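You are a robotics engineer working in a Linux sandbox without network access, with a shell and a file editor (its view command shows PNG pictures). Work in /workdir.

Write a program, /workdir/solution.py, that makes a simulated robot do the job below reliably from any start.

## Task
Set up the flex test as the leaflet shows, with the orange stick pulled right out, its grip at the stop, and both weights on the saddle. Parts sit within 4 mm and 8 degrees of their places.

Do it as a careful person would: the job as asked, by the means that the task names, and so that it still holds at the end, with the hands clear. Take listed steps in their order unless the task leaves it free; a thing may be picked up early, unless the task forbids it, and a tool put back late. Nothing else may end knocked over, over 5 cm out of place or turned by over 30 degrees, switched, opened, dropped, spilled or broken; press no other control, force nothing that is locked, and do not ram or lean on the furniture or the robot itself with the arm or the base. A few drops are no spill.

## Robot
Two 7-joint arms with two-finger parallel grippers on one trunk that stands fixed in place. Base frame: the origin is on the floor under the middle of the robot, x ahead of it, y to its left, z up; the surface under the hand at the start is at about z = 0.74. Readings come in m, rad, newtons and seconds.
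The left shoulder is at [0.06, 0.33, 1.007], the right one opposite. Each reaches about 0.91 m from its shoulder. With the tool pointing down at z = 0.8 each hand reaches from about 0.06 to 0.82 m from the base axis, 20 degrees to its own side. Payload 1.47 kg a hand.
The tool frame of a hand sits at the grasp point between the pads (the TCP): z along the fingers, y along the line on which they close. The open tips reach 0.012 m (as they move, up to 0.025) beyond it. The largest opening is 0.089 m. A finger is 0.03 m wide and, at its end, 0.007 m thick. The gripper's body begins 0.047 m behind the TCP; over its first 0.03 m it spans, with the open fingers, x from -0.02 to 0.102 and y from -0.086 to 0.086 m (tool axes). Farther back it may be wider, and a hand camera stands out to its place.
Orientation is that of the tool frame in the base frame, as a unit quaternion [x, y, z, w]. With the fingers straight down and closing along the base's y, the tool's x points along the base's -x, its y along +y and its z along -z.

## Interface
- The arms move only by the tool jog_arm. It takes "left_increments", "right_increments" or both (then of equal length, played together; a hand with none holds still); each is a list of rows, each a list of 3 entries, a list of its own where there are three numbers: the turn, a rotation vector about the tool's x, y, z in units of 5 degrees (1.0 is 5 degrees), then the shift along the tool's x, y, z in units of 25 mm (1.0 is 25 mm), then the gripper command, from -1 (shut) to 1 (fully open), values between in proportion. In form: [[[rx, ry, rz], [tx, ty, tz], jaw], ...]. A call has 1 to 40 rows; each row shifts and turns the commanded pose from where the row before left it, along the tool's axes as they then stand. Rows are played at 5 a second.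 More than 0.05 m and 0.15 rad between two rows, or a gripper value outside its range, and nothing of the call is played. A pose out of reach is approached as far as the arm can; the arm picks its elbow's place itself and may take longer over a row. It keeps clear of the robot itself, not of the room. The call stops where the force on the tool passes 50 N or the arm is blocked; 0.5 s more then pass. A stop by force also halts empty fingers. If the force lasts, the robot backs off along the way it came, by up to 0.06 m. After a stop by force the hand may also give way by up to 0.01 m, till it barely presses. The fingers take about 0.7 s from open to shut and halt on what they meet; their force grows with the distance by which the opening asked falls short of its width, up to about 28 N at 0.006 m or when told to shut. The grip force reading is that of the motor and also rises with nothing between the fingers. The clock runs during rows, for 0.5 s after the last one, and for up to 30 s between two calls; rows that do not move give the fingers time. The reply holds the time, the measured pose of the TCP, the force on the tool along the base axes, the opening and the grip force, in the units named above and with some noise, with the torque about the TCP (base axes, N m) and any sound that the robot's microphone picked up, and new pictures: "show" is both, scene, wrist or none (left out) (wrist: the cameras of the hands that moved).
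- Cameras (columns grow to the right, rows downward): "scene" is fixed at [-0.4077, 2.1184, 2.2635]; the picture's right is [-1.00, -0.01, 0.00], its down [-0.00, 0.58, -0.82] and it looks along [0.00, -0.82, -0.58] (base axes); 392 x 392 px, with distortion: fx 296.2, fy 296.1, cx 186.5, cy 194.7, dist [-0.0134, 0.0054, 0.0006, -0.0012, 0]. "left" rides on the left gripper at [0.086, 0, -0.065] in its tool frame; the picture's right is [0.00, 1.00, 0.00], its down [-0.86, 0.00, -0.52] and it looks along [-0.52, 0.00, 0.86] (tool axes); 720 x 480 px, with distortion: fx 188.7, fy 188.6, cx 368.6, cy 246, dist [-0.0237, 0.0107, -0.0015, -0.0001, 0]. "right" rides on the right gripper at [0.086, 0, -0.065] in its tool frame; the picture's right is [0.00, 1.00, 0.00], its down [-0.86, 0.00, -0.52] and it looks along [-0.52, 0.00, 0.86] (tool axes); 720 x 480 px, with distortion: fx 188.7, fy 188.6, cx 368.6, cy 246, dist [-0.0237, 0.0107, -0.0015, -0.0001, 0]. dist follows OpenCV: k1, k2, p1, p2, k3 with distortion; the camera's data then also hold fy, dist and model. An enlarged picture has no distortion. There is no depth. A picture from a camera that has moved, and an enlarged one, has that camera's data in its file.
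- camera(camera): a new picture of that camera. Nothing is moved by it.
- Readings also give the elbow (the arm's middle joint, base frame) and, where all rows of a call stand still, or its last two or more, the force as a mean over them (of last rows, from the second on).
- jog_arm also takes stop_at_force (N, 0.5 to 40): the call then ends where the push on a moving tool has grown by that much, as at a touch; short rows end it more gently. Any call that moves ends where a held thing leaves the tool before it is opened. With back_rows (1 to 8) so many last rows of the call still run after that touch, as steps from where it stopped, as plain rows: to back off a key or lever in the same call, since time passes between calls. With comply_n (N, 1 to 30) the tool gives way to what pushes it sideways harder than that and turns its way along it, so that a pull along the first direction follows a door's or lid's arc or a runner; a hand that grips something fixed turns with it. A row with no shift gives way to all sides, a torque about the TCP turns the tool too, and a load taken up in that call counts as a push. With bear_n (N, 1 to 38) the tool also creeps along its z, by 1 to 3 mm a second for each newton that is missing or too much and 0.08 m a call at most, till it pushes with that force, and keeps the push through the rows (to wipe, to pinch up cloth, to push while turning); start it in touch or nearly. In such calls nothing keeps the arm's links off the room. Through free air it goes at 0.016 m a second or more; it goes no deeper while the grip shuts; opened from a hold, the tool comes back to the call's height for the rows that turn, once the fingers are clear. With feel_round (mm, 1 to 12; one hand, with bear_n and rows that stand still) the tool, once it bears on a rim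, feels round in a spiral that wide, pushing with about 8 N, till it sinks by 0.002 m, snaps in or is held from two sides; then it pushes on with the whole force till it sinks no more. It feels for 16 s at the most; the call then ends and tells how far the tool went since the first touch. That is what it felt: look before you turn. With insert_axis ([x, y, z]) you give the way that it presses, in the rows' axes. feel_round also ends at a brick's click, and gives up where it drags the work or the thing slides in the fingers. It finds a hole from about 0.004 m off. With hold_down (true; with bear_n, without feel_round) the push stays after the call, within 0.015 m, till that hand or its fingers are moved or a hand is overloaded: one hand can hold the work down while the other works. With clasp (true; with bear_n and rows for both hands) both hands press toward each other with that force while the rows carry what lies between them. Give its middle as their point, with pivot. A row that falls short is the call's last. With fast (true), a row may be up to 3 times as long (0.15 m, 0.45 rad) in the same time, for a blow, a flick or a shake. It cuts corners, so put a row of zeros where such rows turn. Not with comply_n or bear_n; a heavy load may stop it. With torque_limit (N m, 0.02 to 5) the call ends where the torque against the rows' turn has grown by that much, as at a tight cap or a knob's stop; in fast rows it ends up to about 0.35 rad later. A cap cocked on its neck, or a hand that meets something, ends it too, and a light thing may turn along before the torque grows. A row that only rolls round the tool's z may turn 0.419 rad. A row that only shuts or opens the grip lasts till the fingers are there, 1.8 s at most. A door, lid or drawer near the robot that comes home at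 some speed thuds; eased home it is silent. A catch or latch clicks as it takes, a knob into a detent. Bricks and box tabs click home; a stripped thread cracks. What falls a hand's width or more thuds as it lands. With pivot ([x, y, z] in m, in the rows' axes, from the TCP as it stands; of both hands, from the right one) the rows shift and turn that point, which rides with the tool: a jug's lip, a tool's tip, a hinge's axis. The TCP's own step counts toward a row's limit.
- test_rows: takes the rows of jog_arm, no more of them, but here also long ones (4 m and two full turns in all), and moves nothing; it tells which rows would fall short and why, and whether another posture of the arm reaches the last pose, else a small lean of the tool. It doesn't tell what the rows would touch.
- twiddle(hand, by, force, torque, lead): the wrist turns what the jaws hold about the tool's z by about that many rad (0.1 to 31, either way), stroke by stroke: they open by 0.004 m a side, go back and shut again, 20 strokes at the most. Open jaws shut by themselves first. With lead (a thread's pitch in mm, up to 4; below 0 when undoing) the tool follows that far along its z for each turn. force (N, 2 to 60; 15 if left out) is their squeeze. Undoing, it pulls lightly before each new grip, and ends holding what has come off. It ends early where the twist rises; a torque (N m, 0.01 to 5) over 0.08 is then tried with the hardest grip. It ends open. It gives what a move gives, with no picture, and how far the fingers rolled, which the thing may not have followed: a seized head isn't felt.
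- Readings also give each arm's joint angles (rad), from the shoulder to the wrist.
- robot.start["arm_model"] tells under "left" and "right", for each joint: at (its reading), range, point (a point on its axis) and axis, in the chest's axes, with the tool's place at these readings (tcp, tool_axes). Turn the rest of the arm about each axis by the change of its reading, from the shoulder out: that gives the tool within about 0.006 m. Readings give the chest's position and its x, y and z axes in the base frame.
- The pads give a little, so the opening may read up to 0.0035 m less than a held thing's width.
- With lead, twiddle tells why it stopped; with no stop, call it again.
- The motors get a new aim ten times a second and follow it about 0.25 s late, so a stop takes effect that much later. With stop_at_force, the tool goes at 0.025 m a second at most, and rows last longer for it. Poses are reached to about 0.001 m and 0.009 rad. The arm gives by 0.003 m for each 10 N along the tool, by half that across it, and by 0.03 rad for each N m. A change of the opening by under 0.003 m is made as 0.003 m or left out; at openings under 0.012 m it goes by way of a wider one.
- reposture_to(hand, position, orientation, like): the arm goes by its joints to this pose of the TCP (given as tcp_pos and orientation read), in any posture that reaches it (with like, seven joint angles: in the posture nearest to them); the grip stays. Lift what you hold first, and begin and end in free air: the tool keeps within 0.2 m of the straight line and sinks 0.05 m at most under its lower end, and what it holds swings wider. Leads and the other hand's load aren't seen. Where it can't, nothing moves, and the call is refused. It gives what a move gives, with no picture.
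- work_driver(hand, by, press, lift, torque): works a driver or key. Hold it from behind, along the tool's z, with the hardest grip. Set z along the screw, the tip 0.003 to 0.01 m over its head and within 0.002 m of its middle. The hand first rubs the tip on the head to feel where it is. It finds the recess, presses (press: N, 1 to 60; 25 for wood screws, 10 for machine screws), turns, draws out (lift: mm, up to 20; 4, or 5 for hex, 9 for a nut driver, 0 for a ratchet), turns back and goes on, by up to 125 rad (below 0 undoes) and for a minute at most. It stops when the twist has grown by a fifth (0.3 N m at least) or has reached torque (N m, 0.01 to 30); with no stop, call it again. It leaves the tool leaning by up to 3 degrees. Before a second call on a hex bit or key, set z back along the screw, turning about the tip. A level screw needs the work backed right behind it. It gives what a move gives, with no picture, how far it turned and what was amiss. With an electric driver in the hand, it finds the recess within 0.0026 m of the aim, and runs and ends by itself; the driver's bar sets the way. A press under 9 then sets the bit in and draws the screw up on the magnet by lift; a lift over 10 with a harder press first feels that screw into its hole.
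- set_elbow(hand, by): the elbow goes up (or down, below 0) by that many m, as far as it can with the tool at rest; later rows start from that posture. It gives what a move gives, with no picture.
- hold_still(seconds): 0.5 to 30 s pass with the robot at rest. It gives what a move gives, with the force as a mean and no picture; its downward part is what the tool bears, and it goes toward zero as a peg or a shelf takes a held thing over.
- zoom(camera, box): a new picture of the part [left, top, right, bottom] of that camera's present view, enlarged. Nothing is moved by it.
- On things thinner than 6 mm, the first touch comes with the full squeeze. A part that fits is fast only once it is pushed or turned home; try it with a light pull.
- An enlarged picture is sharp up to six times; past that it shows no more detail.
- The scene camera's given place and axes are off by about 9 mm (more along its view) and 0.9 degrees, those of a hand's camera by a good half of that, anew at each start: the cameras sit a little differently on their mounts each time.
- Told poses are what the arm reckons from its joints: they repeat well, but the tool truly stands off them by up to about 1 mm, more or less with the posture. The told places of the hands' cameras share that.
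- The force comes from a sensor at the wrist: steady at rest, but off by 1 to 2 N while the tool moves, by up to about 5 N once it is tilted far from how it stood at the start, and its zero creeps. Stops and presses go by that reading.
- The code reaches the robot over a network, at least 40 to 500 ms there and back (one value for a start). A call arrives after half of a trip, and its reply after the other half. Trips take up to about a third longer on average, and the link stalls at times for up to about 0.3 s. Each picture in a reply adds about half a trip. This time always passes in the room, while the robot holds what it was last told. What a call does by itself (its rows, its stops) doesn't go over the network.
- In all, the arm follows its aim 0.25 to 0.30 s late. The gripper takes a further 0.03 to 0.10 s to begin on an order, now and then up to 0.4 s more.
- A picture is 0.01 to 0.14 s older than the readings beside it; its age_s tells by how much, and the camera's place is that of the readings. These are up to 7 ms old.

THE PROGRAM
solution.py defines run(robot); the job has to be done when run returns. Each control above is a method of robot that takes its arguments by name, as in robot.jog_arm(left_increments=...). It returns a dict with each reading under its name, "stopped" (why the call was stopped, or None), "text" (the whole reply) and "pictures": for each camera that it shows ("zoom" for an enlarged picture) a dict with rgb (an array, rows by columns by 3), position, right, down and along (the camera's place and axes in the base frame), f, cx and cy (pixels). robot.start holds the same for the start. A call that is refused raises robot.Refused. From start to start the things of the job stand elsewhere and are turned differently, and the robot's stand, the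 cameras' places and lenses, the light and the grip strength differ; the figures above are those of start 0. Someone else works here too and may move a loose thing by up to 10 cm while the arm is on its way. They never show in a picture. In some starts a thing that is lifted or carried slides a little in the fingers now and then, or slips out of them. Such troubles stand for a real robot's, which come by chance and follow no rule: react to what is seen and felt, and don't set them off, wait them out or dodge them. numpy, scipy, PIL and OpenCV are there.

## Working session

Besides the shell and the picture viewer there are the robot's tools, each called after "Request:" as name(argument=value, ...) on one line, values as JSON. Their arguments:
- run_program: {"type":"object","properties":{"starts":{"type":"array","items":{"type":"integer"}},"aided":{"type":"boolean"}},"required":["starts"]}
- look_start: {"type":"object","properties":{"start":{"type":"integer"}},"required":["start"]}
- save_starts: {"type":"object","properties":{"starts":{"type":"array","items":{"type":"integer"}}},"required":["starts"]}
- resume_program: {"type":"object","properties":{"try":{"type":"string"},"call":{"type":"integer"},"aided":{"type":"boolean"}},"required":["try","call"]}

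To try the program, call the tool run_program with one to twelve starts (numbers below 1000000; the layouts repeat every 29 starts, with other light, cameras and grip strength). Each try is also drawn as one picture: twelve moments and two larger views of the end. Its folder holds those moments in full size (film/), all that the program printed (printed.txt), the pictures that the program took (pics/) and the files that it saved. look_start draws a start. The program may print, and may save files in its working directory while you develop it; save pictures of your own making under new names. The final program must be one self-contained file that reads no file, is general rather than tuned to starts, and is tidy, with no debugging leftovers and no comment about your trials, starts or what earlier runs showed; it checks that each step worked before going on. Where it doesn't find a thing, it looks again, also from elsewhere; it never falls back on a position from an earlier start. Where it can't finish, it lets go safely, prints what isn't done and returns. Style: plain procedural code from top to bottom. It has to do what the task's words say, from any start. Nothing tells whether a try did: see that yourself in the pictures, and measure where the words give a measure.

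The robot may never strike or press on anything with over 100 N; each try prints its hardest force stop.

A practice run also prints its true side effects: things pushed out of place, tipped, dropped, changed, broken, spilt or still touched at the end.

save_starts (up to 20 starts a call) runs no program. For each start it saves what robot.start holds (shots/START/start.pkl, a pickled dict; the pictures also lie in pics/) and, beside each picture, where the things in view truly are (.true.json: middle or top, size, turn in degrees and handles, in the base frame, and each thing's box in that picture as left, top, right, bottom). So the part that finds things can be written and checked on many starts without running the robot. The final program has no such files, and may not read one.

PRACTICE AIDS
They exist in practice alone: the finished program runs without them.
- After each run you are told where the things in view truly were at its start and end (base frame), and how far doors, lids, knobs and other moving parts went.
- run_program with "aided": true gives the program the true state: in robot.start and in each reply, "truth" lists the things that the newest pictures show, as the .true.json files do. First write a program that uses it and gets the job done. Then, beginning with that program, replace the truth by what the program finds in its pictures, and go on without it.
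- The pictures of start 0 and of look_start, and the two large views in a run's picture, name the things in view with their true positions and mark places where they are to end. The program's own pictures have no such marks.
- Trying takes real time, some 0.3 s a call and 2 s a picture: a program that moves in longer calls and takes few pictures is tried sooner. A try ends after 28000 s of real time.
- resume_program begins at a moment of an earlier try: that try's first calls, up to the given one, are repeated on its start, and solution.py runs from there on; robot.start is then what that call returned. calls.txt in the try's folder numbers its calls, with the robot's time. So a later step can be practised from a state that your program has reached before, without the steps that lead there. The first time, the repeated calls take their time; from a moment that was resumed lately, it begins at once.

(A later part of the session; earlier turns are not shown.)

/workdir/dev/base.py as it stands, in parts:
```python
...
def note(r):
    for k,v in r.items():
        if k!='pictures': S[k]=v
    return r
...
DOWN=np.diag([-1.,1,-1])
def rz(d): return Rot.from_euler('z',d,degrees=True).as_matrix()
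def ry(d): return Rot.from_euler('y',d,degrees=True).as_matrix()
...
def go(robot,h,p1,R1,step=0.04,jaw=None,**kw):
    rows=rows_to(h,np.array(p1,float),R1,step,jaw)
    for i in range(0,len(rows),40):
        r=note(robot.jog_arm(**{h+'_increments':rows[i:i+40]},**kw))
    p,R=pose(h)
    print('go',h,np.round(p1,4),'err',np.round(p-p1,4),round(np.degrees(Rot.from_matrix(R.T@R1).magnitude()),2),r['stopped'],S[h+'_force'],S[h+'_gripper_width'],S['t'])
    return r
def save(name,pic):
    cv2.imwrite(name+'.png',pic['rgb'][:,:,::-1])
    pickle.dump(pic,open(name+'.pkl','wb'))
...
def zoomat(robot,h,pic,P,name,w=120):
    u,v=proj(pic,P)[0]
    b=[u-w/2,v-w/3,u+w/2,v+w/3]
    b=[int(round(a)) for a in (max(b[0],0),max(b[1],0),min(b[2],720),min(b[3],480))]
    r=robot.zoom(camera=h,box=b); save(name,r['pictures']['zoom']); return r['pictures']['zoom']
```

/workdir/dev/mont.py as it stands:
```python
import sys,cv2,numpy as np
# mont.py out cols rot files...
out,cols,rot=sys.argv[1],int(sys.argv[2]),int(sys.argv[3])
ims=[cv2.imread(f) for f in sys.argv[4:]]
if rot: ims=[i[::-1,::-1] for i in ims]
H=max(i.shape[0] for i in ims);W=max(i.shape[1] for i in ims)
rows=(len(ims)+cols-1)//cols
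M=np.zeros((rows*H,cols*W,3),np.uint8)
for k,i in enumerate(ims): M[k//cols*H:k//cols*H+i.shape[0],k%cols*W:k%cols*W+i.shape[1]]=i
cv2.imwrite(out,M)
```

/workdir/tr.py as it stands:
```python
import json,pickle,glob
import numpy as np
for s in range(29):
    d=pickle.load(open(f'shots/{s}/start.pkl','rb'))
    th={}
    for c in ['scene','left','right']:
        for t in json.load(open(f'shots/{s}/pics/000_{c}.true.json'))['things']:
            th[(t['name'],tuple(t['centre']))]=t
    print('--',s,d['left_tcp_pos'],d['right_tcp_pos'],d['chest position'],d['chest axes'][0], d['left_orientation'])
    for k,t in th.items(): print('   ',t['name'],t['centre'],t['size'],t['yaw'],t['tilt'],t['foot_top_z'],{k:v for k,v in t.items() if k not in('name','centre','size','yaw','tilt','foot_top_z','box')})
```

View /tmp/m0.png

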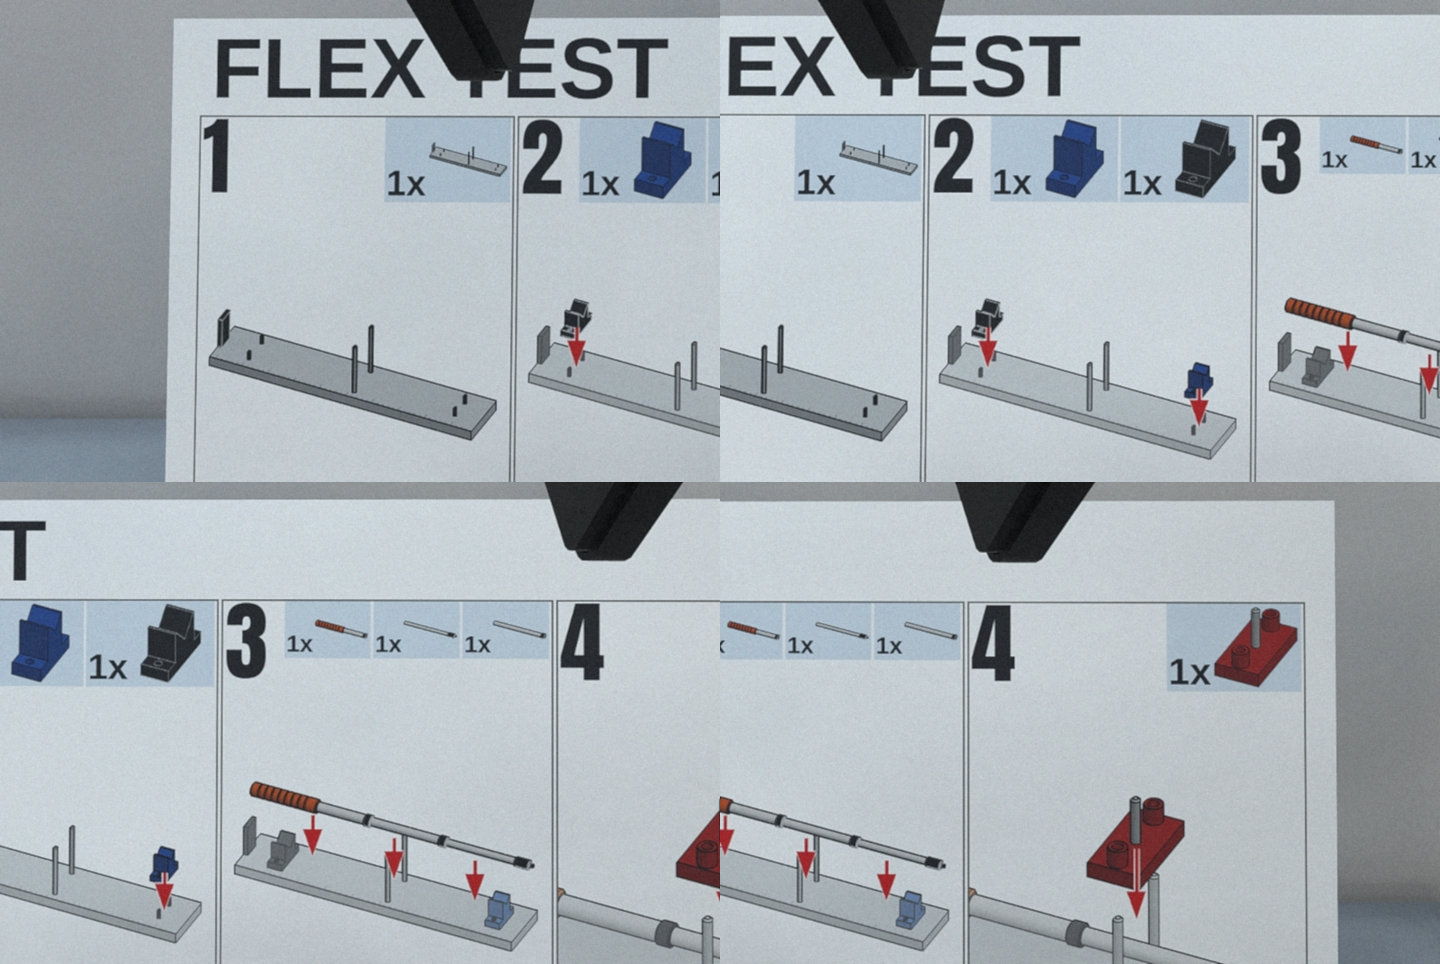

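View /tmp/m1.png

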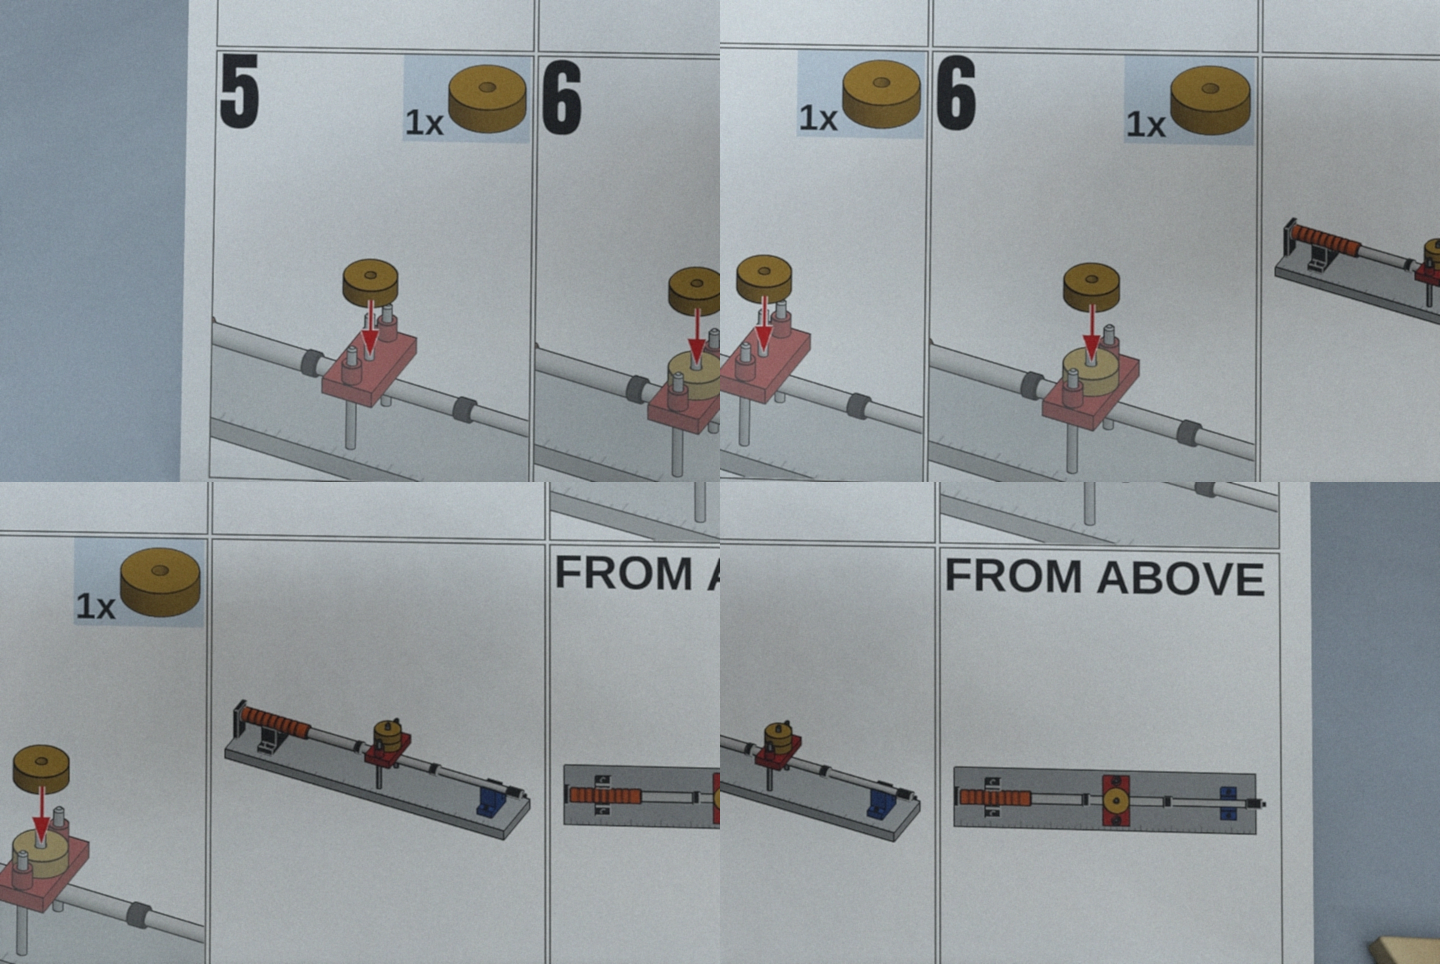

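```bash
cd /workdir; python3 - <<'E'
import cv2,pickle,numpy as np
ims=[]
for s in range(29):
    d=pickle.load(open(f'shots/{s}/start.pkl','rb'))
    im=d['pictures']['left']['rgb'][::-1,::-1,::-1][70:400,80:640]
    im=cv2.resize(im,None,fx=0.7,fy=0.7,interpolation=cv2.INTER_AREA).copy()
    cv2.putText(im,str(s),(5,20),0,0.7,(0,255,255),2); ims.append(im)
ims.append(ims[0]*0);ims.append(ims[0]*0);ims.append(ims[0]*0)
for k in range(2):
    cv2.imwrite(f'/tmp/m{k}.png',np.vstack([np.hstack(ims[16*k+4*i:16*k+4*i+4]) for i in range(4)]))
E
```

```text
(no output)
```

View /tmp/m0.png

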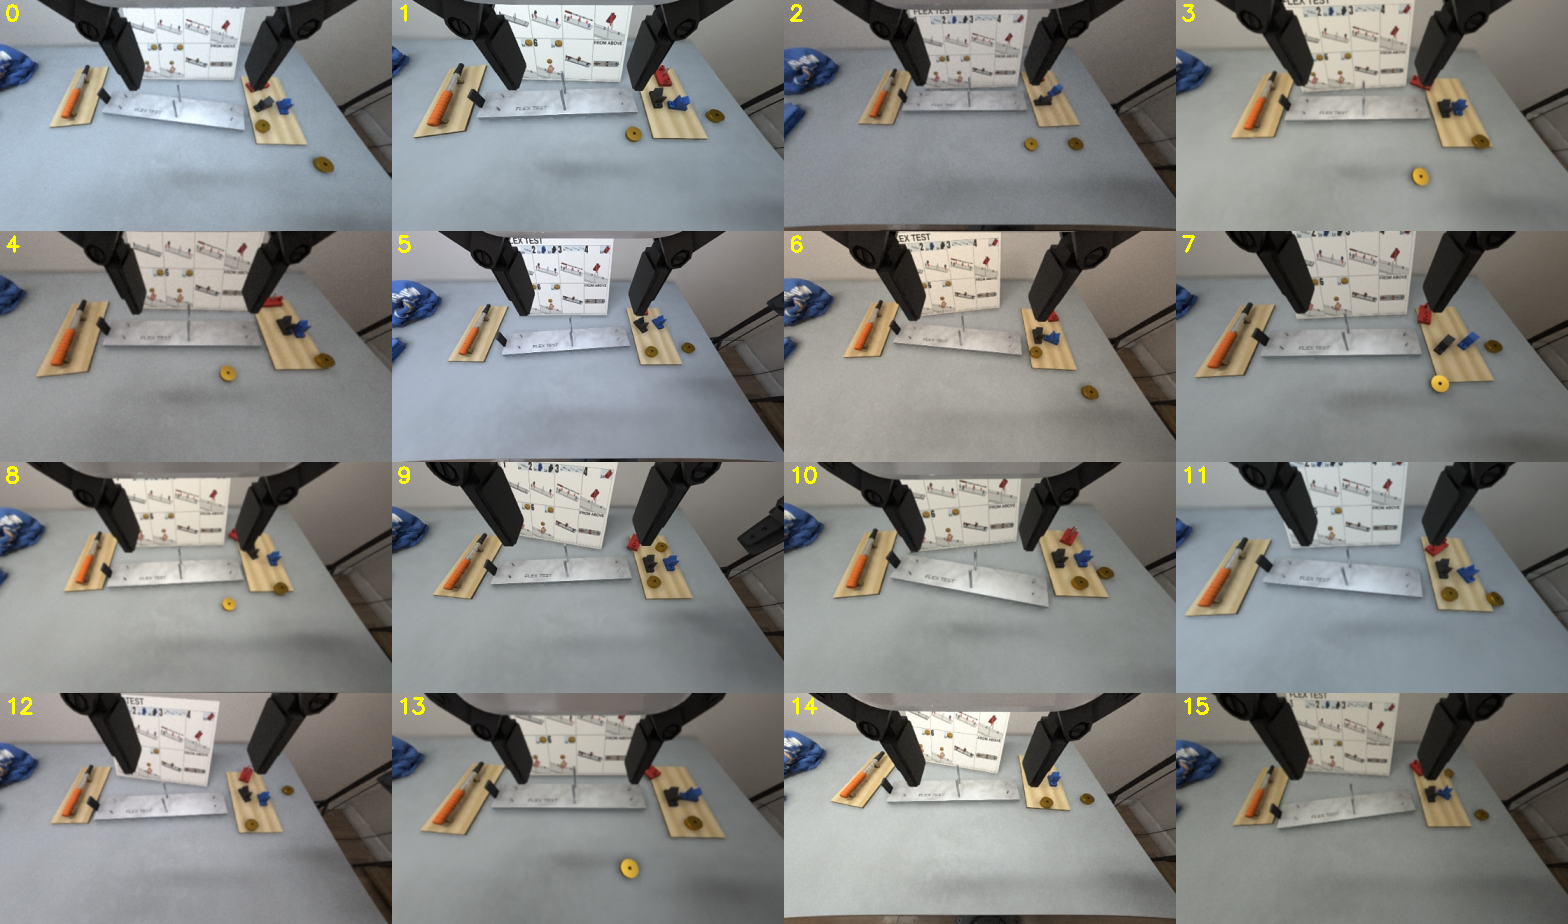

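View /tmp/m1.png

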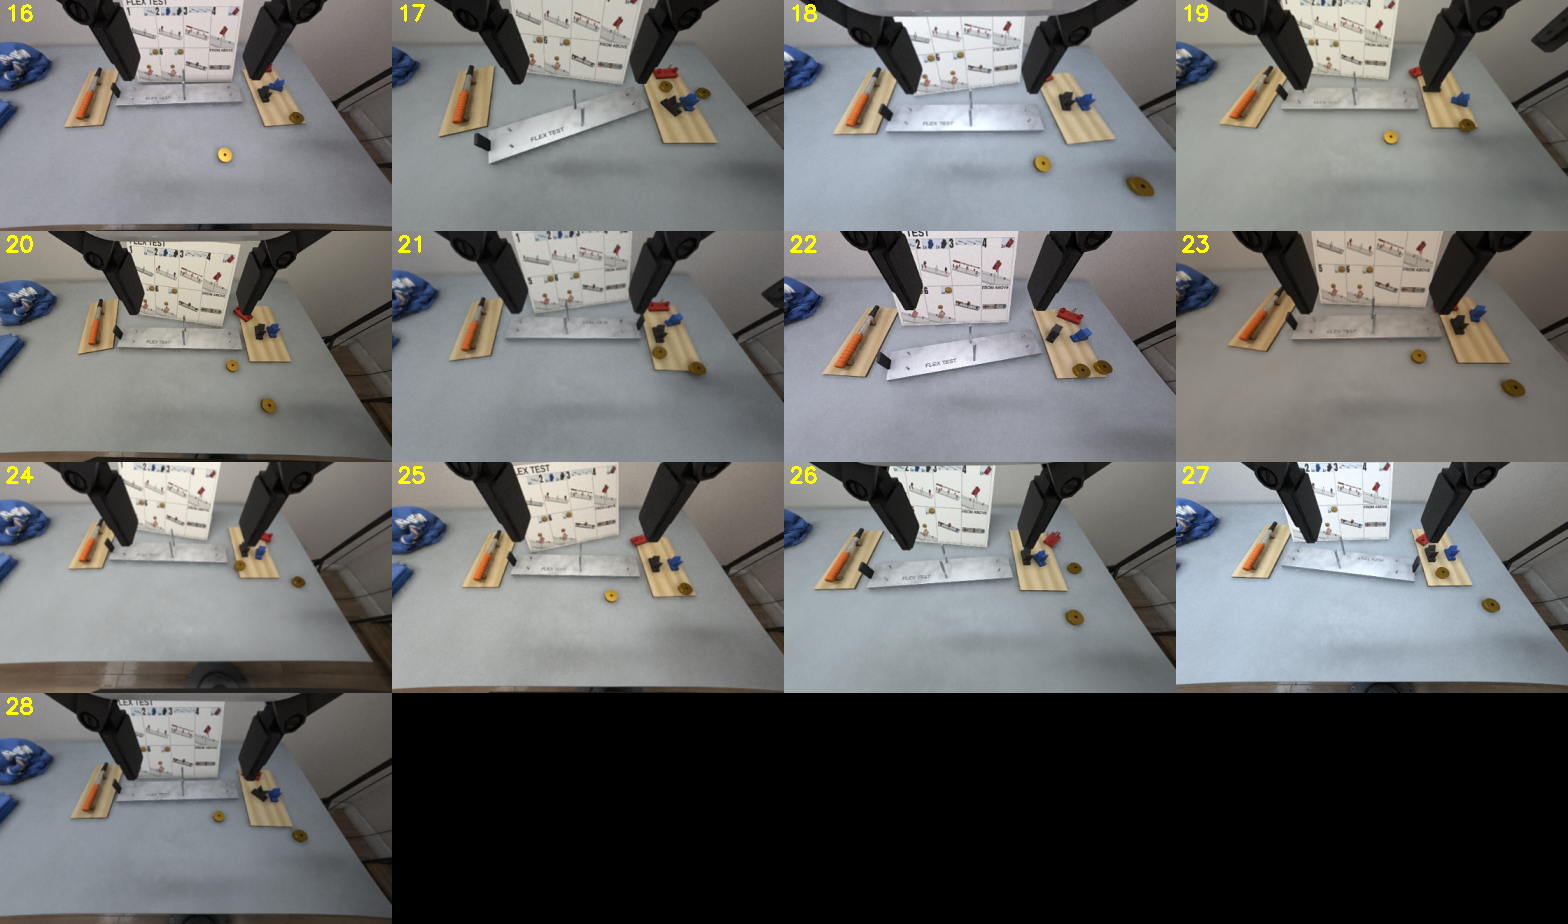

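```bash
cd /workdir; cat >> dev/base.py <<'E'
def truth(name):
    return [t for t in TR if t['name']==name]
TR=[]
CAM=np.array([0.086,0,-0.065])
def campose(target,dist,yaw,tilt,off=0):
    """camera looks at target from dist; tool = rz(yaw) ry(-tilt) DOWN; off: angle of target from tool z in the camera (deg)"""
    R=rz(yaw)@ry(-tilt)@DOWN
    d=R@np.array([-np.sin(np.radians(off)),0,np.cos(np.radians(off))])
    return np.array(target)-dist*d-R@CAM,R
E
cat > dev/e1.py <<'E'
import json
def run(robot):
    note(robot.start); TR.extend(robot.start['truth'])
    k=0
    def view(h,name,P,dist,yaw,tilt,off,targets):
        p,R=campose(P,dist,yaw,tilt,off)
        go(robot,h,p,R)
        r=robot.camera(camera=h); pic=r['pictures'][h]; save(name,pic)
        for n,(Q,w) in targets.items(): zoomat(robot,h,pic,np.array(Q),name+'_'+n,w=w)
    g=truth('grip rest')[0]['centre'];t=truth('tip rest')[0]['centre'];s=truth('load saddle')[0]['centre'];w=truth('disc weight')[0]['centre']
    T=dict(g=(g,150),t=(t,150),s=(s,160),w=(w,130))
    view('right','r0',[0.6,-0.22,0.77],0.2,0,0,10,T)
    view('right','r1',[0.6,-0.22,0.77],0.22,0,25,25,T)
    view('right','r2',[0.6,-0.22,0.77],0.22,80,20,25,T)
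    view('right','r3',[0.64,-0.22,0.77],0.2,0,-15,10,T)
    go(robot,'right',[0.35,-0.4,1.1],DOWN)
    b=truth('flex test bed')[0]; B=lambda x,y,z: np.array(b['centre'])*[1,1,0]+rz(b['yaw'])@[x,y,z]
    view('left','b0',B(-0.2,0,0.76),0.2,0,0,10,dict(a=(B(-0.2,0,0.76),200)))
    view('left','b1',B(-0.2,0,0.76),0.22,0,25,25,dict(a=(B(-0.2,0,0.76),200)))
    view('left','b2',B(0,0,0.8),0.22,0,25,25,dict(a=(B(0.02,0,0.8),200)))
    view('left','b3',B(0,0,0.8),0.2,0,0,10,dict(a=(B(0.02,0,0.8),200)))
    view('left','b4',B(0.2,0,0.76),0.22,0,0,10,dict(a=(B(0.2,0,0.76),200)))
    view('left','b5',B(0.2,0,0.76),0.24,0,25,25,dict(a=(B(0.2,0,0.76),200)))
    b=truth('orange test stick')[0]; B=lambda x,y,z: np.array(b['centre'])+rz(b['yaw'])@[x,y,z]
    T=dict(a=(B(-0.05,0,0),160),b=(B(0.05,0,0),160),c=(B(0.13,0,0),160))
    view('left','s0',B(0.03,0,0),0.22,-80,0,10,T)
    view('left','s1',B(0.03,0,0),0.22,-80,25,25,T)
E
cat dev/base.py dev/e1.py > solution.py
```

```text
(no output)
```

Request:
run_program(starts=[0], aided=true)

```text
start 0: the program crashed; ended at 48 s after 46 calls; force stops 0; side effects: none; picture: runs/005_start0/film.png
truly, at the start (base frame, m): flex test bed middle [0.566, 0.121, 0.797], turned -98.0 degrees; orange test stick middle [0.628, 0.491, 0.775], turned 6.0 degrees; grip rest middle [0.578, -0.206, 0.77], turned 23.0 degrees; tip rest middle [0.571, -0.275, 0.771], turned -92.0 degrees; load saddle middle [0.68, -0.213, 0.777], turned 20.0 degrees; disc weight middle [0.496, -0.181, 0.757], turned 180.0 degrees; disc weight middle [0.376, -0.328, 0.748], turned 118.0 degrees
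truly, at the end (base frame, m): flex test bed middle [0.566, 0.121, 0.797], turned -98.0 degrees; orange test stick middle [0.628, 0.491, 0.775], turned 6.0 degrees; grip rest middle [0.578, -0.206, 0.77], turned 23.0 degrees; tip rest middle [0.571, -0.275, 0.771], turned -92.0 degrees; load saddle middle [0.68, -0.213, 0.777], turned 20.0 degrees; disc weight middle [0.496, -0.181, 0.757], turned 180.0 degrees; disc weight middle [0.376, -0.328, 0.748], turned 118.0 degrees; orange test stick middle section middle [0.659, 0.495, 0.775], slid to 0.0 (shut 0.0, open 0.12); flex test leaflet middle [0.82, 0.082, 0.873], turned -91.0 degrees; orange test stick tip section middle [0.686, 0.497, 0.775], slid to 0.0 (shut 0.0, open 0.12); stick board middle [0.653, 0.494, 0.756], turned -84.0 degrees
truly, parts that move: orange test stick middle section slides from 0 (shut) to 120 (open) mm: 0 at the start, 0 to 0 on the way, 0 at the end; orange test stick tip section slides from 0 (shut) to 120 (open) mm: 0 at the start, 0 to 0 on the way, 0 at the end
go right [ 0.6513 -0.22    0.902 ] err [-0.0003  0.0006  0.0016] 0.16 None [0.5, 0.5, 0.0] 0.0889 3.7
go right [ 0.5369 -0.22    0.8888] err [ 0.0004 -0.0009 -0.0012] 0.26 None [0.1, 0.2, -0.3] 0.0889 8.0
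go right [ 0.5909 -0.2717  0.8939] err [-0.0204  0.0204 -0.0031] 31.8 None [-0.1, 0.5, -0.1] 0.0889 13.7
go right [ 0.7237 -0.22    0.8842] err [-0.0148 -0.0032  0.0012] 5.21 None [-0.2, 1.6, 0.3] 0.0889 18.4
go right [ 0.35 -0.4   1.1 ] err [-0.0002 -0.0005 -0.001 ] 0.67 None [-0.4, 0.5, -0.2] 0.0889 23.6
go left [0.6451 0.3191 0.892 ] err [-0.0003 -0.0013  0.0004] 0.11 None [0.0, -0.6, 0.2] 0.0889 27.4
go left [0.5307 0.3191 0.8788] err [0.0008 0.0014 0.0003] 0.13 None [0.4, -0.4, 0.9] 0.0889 31.7
go left [0.5029 0.121  0.9188] err [-0.0004 -0.0006 -0.0002] 0.13 None [0.6, -0.4, 1.1] 0.0889 34.4
go left [0.6173 0.121  0.932 ] err [ 0.0001  0.0004 -0.0009] 0.38 None [0.2, -0.4, 0.7] 0.0889 36.9
go left [ 0.586  -0.0771  0.9117] err [0.0002 0.0012 0.    ] 0.28 None [-0.1, 0.3, 0.2] 0.0889 40.4
go left [ 0.4597 -0.0771  0.8917] err [-0.0002  0.0002  0.0003] 0.42 None [0.1, -0.7, 1.1] 0.0889 42.9
go left [0.6661 0.4471 0.9267] err [-0.0809 -0.2    -0.0133] 31.52 None [0.2, -0.5, 0.7] 0.0889 47.7
Traceback (most recent call last):
  File "solution.py", line 82, in run
    view('left','s0',B(0.03,0,0),0.22,-80,0,10,T)
    ~~~~^^^^^^^^^^^^^^^^^^^^^^^^^^^^^^^^^^^^^^^^^
  File "solution.py", line 65, in view
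    for n,(Q,w) in targets.items(): zoomat(robot,h,pic,np.array(Q),name+'_'+n,w=w)
                                    ~~~~~~^^^^^^^^^^^^^^^^^^^^^^^^^^^^^^^^^^^^^^^^
  File "solution.py", line 47, in zoomat
    r=robot.zoom(camera=h,box=b); save(name,r['pictures']['zoom']); return r['pictures']['zoom']
Refused: -243 is not a number from 0 to 480
```

```bash
cd /workdir/runs/005_start0; python3 ../../dev/mont.py /tmp/m0.png 2 1 r0_g.png r1_g.png r0_t.png r1_t.png;python3 ../../dev/mont.py /tmp/m1.png 2 1 r0_s.png r1_s.png r2_s.png r1_w.png; python3 ../../dev/mont.py /tmp/m2.png 2 1 b0_a.png b1_a.png b2_a.png b3_a.png b4_a.png b5_a.png
```

```text
(no output)
```

View /tmp/m0.png

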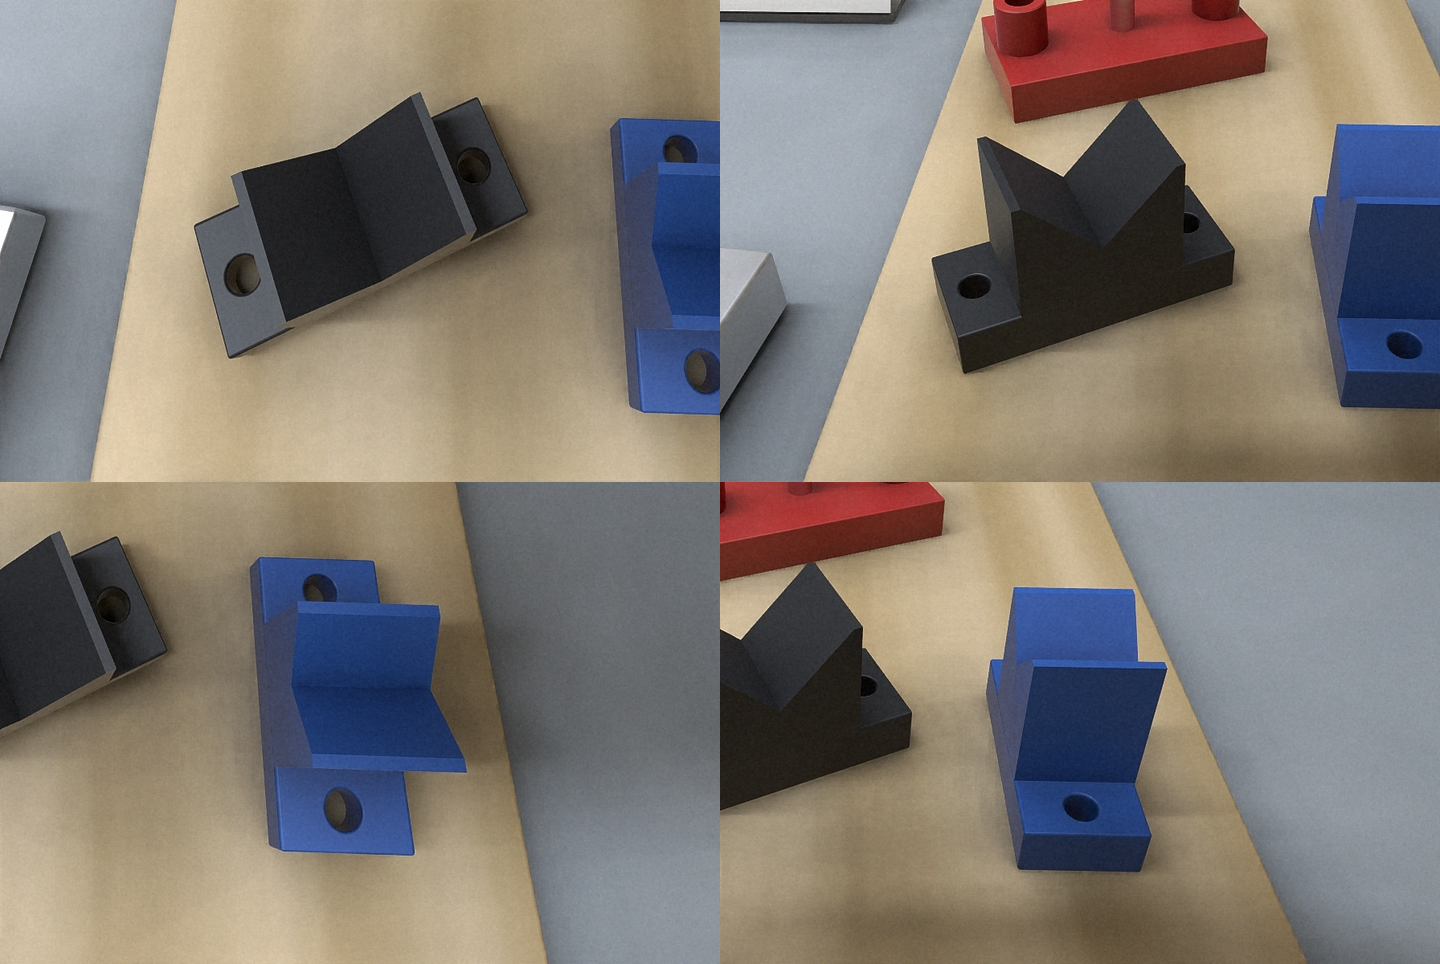

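View /tmp/m1.png

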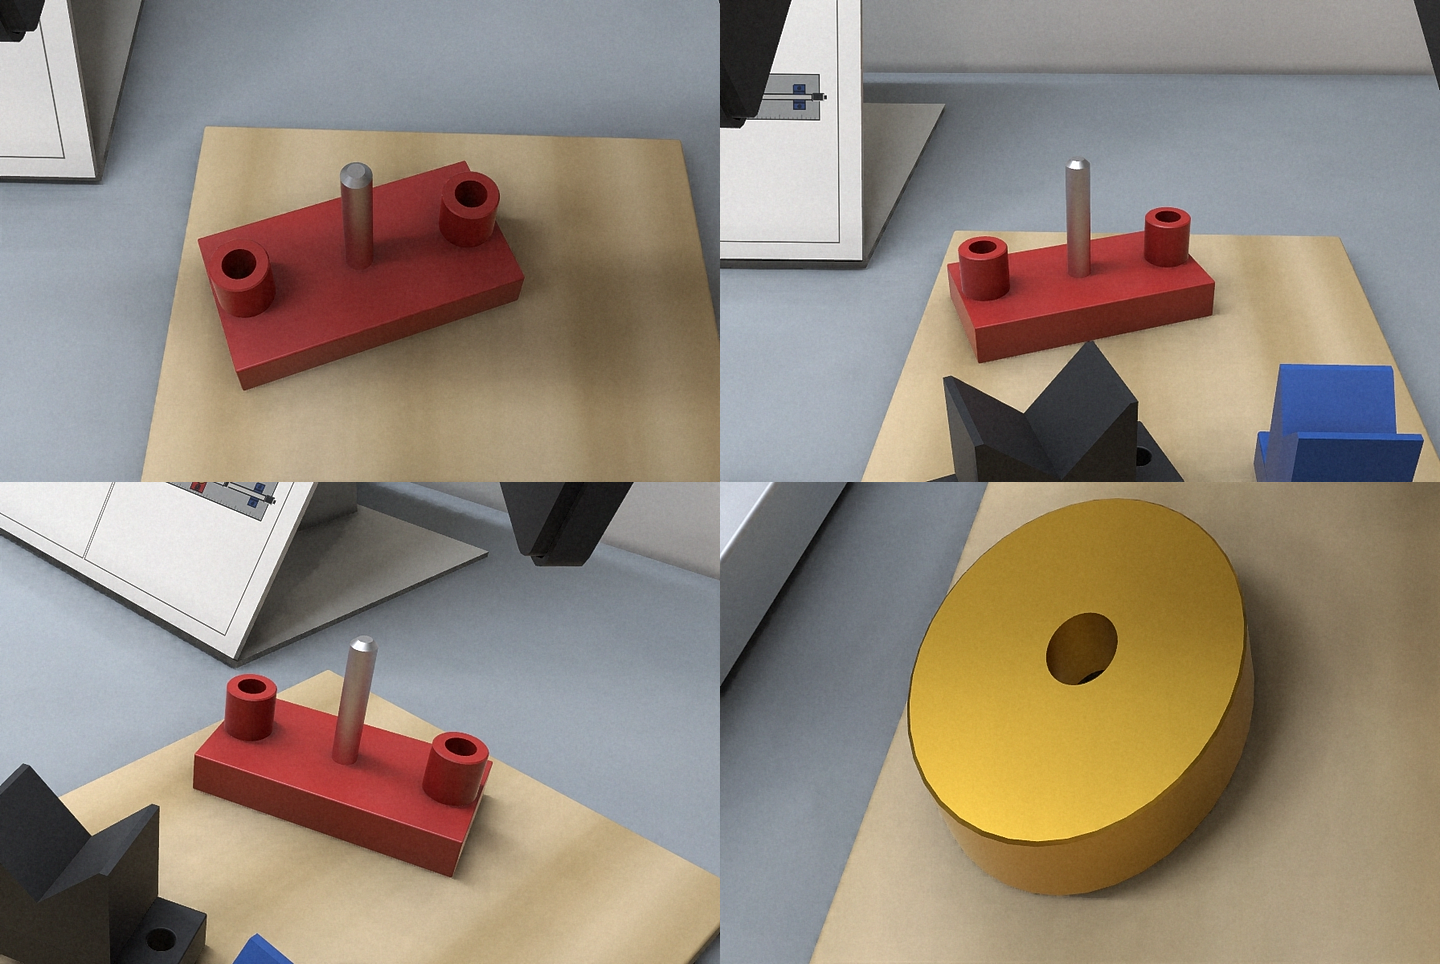

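View /tmp/m2.png

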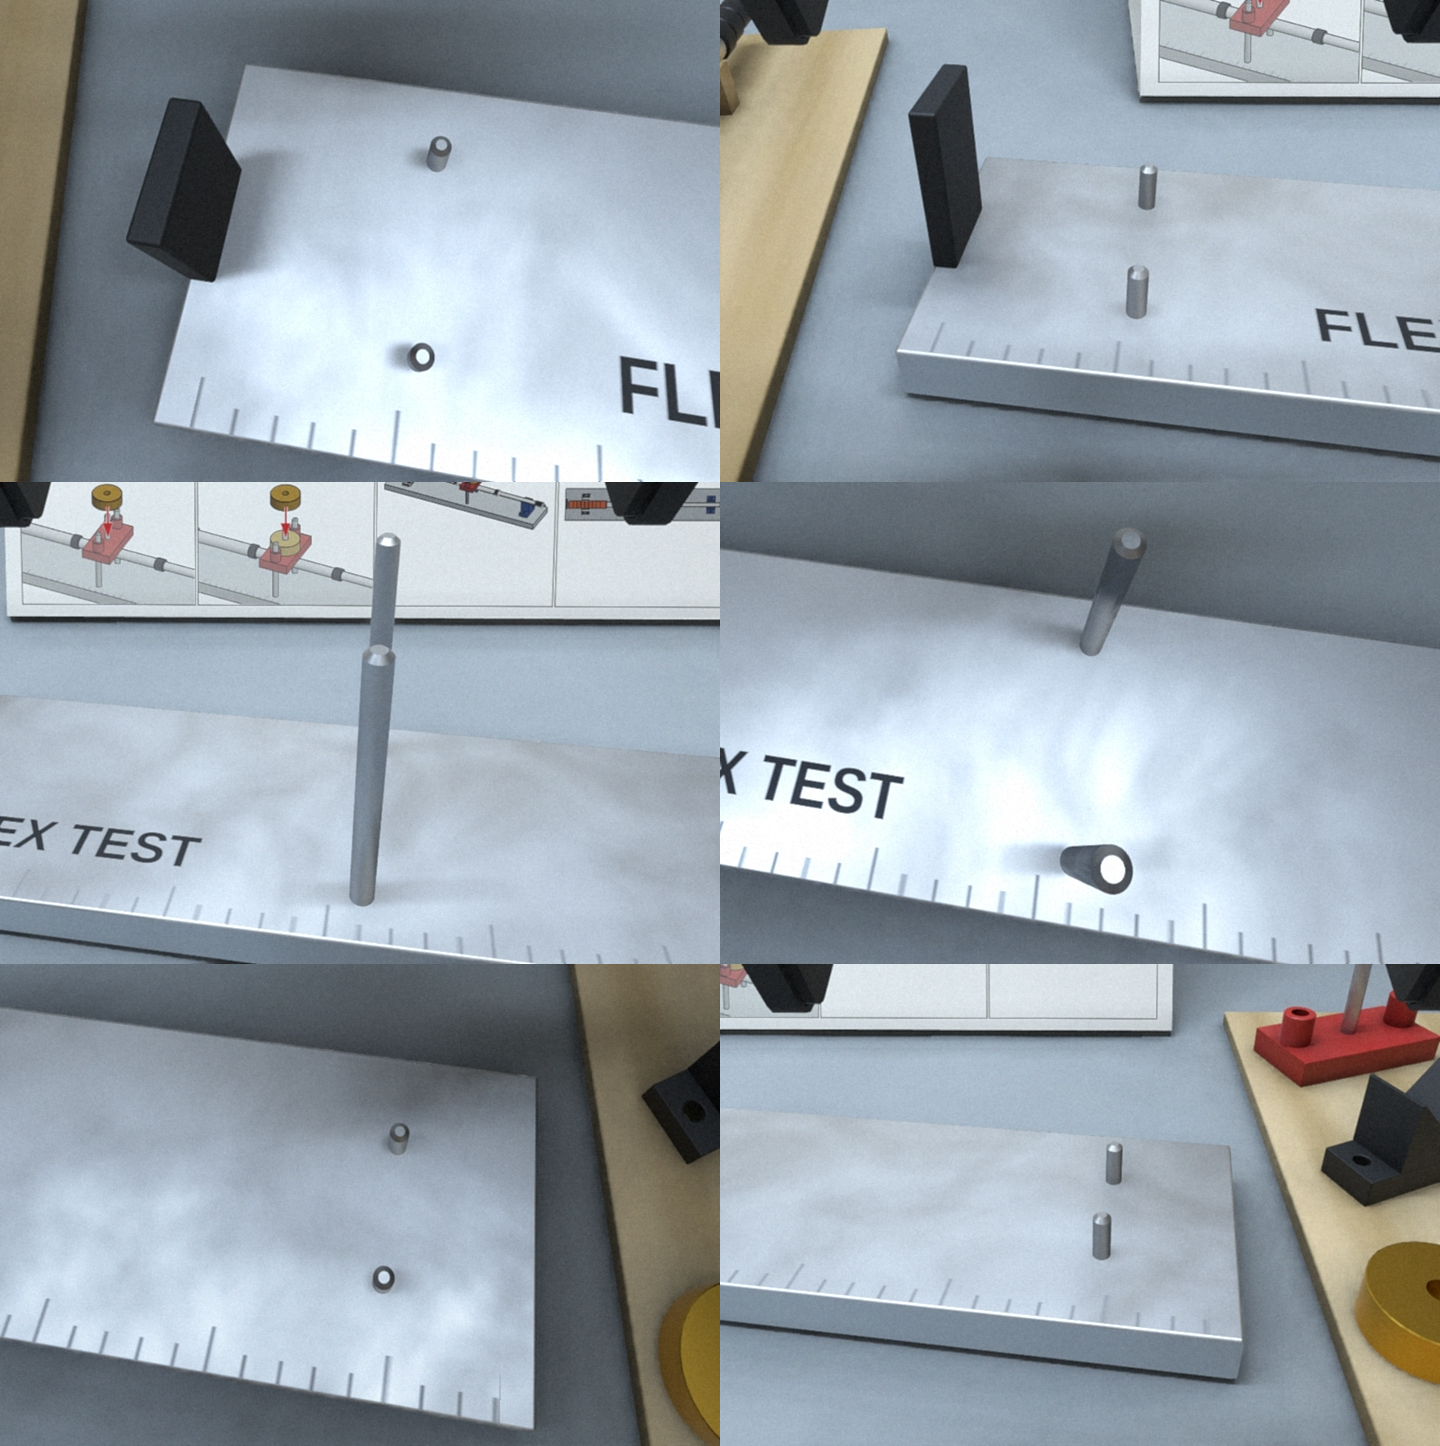

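```bash
cd /workdir
cat > dev/base.py <<'E'
import numpy as np, cv2, pickle, os
from scipy.spatial.transform import Rotation as Rot
S={}
def note(r):
    for k,v in r.items():
        if k!='pictures': S[k]=v
    return r
def pose(h):
    return np.array(S[h+'_tcp_pos']), Rot.from_quat(S[h+'_orientation']).as_matrix()
DOWN=np.diag([-1.,1,-1])
def rz(d): return Rot.from_euler('z',d,degrees=True).as_matrix()
def ry(d): return Rot.from_euler('y',d,degrees=True).as_matrix()
def rx(d): return Rot.from_euler('x',d,degrees=True).as_matrix()
JAW={'left':1.,'right':1.}
SIDE={'left':1,'right':-1}
def split(R):
    a=np.cross([0,0,-1.],R[:,2]); s=np.linalg.norm(a)
    sw=a/s*np.arctan2(s,-R[2,2]) if s>1e-9 else np.zeros(3)
    Q=Rot.from_rotvec(-sw).as_matrix()@R@DOWN
    return sw,np.degrees(np.arctan2(Q[1,0],Q[0,0]))
def heading(h,p): return np.degrees(np.arctan2(p[1]-0.33*SIDE[h],p[0]-0.06))
def near(a,b): return b+(a-b+180)%360-180
def rows_to(h,p1,R1,step=0.04,jaw=None):
    p0,R0=pose(h)
    if jaw is not None: JAW[h]=jaw
    s0,y0=split(R0); s1,y1=split(R1)
    y0=near(y0,heading(h,p0)+SIDE[h]*(180+np.degrees(S[h+'_joint angles'][6])))
    y1=near(y1,heading(h,p1)+SIDE[h]*180)
    n=int(max(1,np.ceil(np.linalg.norm(p1-p0)/step),np.ceil((np.linalg.norm(s1-s0)+np.radians(abs(y1-y0)))/0.14)))
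    rows=[];R=R0
    for i in range(1,n+1):
        Q=Rot.from_rotvec(s0+(s1-s0)*i/n).as_matrix()@rz(y0+(y1-y0)*i/n)@DOWN
        rows.append([list(np.degrees(Rot.from_matrix(R.T@Q).as_rotvec())/5),list(R.T@(p1-p0)/n/0.025),JAW[h]])
        R=Q
    return rows
def go(robot,h,p1,R1,step=0.04,jaw=None,**kw):
    rows=rows_to(h,np.array(p1,float),R1,step,jaw)
    for i in range(0,len(rows),40):
        r=note(robot.jog_arm(**{h+'_increments':rows[i:i+40]},**kw))
    p,R=pose(h)
    print('go',h,np.round(p1,4),'err',np.round(p-p1,4),round(np.degrees(Rot.from_matrix(R.T@R1).magnitude()),2),r['stopped'],S[h+'_force'],S[h+'_gripper_width'],S['t'],S[h+'_joint angles'],S[h+'_elbow'])
    return r
def save(name,pic,h=None):
    cv2.imwrite(name+'.png',pic['rgb'][:,:,::-1])
    pickle.dump(dict(pic,hand=h,S={k:v for k,v in S.items() if k not in('arm_model',)}),open(name+'.pkl','wb'))
def proj(pic,P):
    P=np.atleast_2d(P)-pic['position']
    z=P@pic['along']; x=P@pic['right']/z; y=P@pic['down']/z
    if 'dist' in pic:
        k1,k2,p1,p2,k3=pic['dist']; r2=x*x+y*y; g=1+k1*r2+k2*r2*r2+k3*r2**3
        x,y=x*g+2*p1*x*y+p2*(r2+2*x*x), y*g+p1*(r2+2*y*y)+2*p2*x*y
    return np.stack([pic['cx']+pic['f']*x,pic['cy']+pic.get('fy',pic['f'])*y],1)
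def zoomat(robot,h,pic,P,name,w=120):
    u,v=proj(pic,P)[0]
    u=np.clip(u,w/2,720-w/2);v=np.clip(v,w/3,480-w/3)
    b=[int(round(a)) for a in [u-w/2,v-w/3,u+w/2,v+w/3]]
    r=robot.zoom(camera=h,box=b); save(name,r['pictures']['zoom'],h); return r['pictures']['zoom']
def truth(name):
    return [t for t in TR if t['name']==name]
TR=[]
CAM=np.array([0.086,0,-0.065])
def campose(target,dist,yaw,tilt,off=0):
    R=rz(yaw)@ry(-tilt)@DOWN
    d=R@np.array([-np.sin(np.radians(off)),0,np.cos(np.radians(off))])
    return np.array(target)-dist*d-R@CAM,R
E
cat > dev/e1.py <<'E'
import json
def run(robot):
    note(robot.start); TR.extend(robot.start['truth'])
    def view(h,name,P,dist,yaw,tilt,off,targets):
        p,R=campose(P,dist,yaw,tilt,off)
        go(robot,h,p,R)
        r=robot.camera(camera=h); pic=r['pictures'][h]; save(name,pic,h)
        for n,(Q,w) in targets.items(): zoomat(robot,h,pic,np.array(Q),name+'_'+n,w=w)
    for h in ['left','right']:
      for j in [1,0,-0.5,-1]:
        JAW[h]=j
        note(robot.jog_arm(**{h+'_increments':[[[0,0,0],[0,0,0],j]]*5}))
        print(h,j,S[h+'_gripper_width'],S[h+'_grip_force'],pose(h)[0])
        pic=robot.camera(camera=h)['pictures'][h]; p,R=pose(h); w=S[h+'_gripper_width']
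        if j in(1,):
            zoomat(robot,h,pic,p+R@[0.005,w/2+0.005,0],f'f{h}{j}a',w=180)
            zoomat(robot,h,pic,p+R@[0.005,-w/2-0.005,0],f'f{h}{j}b',w=180)
        else: zoomat(robot,h,pic,p+R@[0.005,0,0.005],f'f{h}{j}',w=210)
      JAW[h]=1
    go(robot,'right',[0.35,-0.4,1.1],DOWN)
    b=truth('orange test stick')[0]; B=lambda x,y,z: np.array(b['centre'])+rz(b['yaw'])@[x,y,z]
    T=dict(a=(B(-0.05,0,0),160),b=(B(0.05,0,0),160),c=(B(0.13,0,0),160),d=(B(0.03,0,0),400))
    go(robot,'left',[0.55,0.45,1.05],rz(90)@DOWN)
    view('left','s0',B(0.03,0,0),0.22,96,0,10,T)
    go(robot,'left',[0.55,0.45,1.05],rz(-90)@DOWN)
    view('left','s1',B(0.03,0,0),0.22,-84,25,25,T)
    go(robot,'left',[0.55,0.45,1.05],rz(-90)@DOWN)
    go(robot,'left',[0.45,0.12,1.0],rz(180)@DOWN,jaw=0)
    go(robot,'right',[0.45,-0.15,1.0],rz(-90)@ry(0)@DOWN)
    go(robot,'right',[0.45,-0.15,1.0],rz(-270)@ry(-50)@DOWN)
    pic=robot.camera(camera='right')['pictures']['right']; save('g0',pic,'right')
    zoomat(robot,'right',pic,pose('left')[0]+[0,0,0.06],'g0z',w=300)
    go(robot,'left',[0.45,0.12,1.0],rz(270)@DOWN,jaw=0)
    pic=robot.camera(camera='right')['pictures']['right']; save('g1',pic,'right')
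    go(robot,'left',[0.45,0.12,1.0],rz(180)@DOWN,jaw=0)
    for k in range(6):
        p,R=pose('left')
        go(robot,'left',[0.45,0.12,1.0],rz(180)@DOWN,jaw=0)
E
cat dev/base.py dev/e1.py > solution.py
```

```text
(no output)
```

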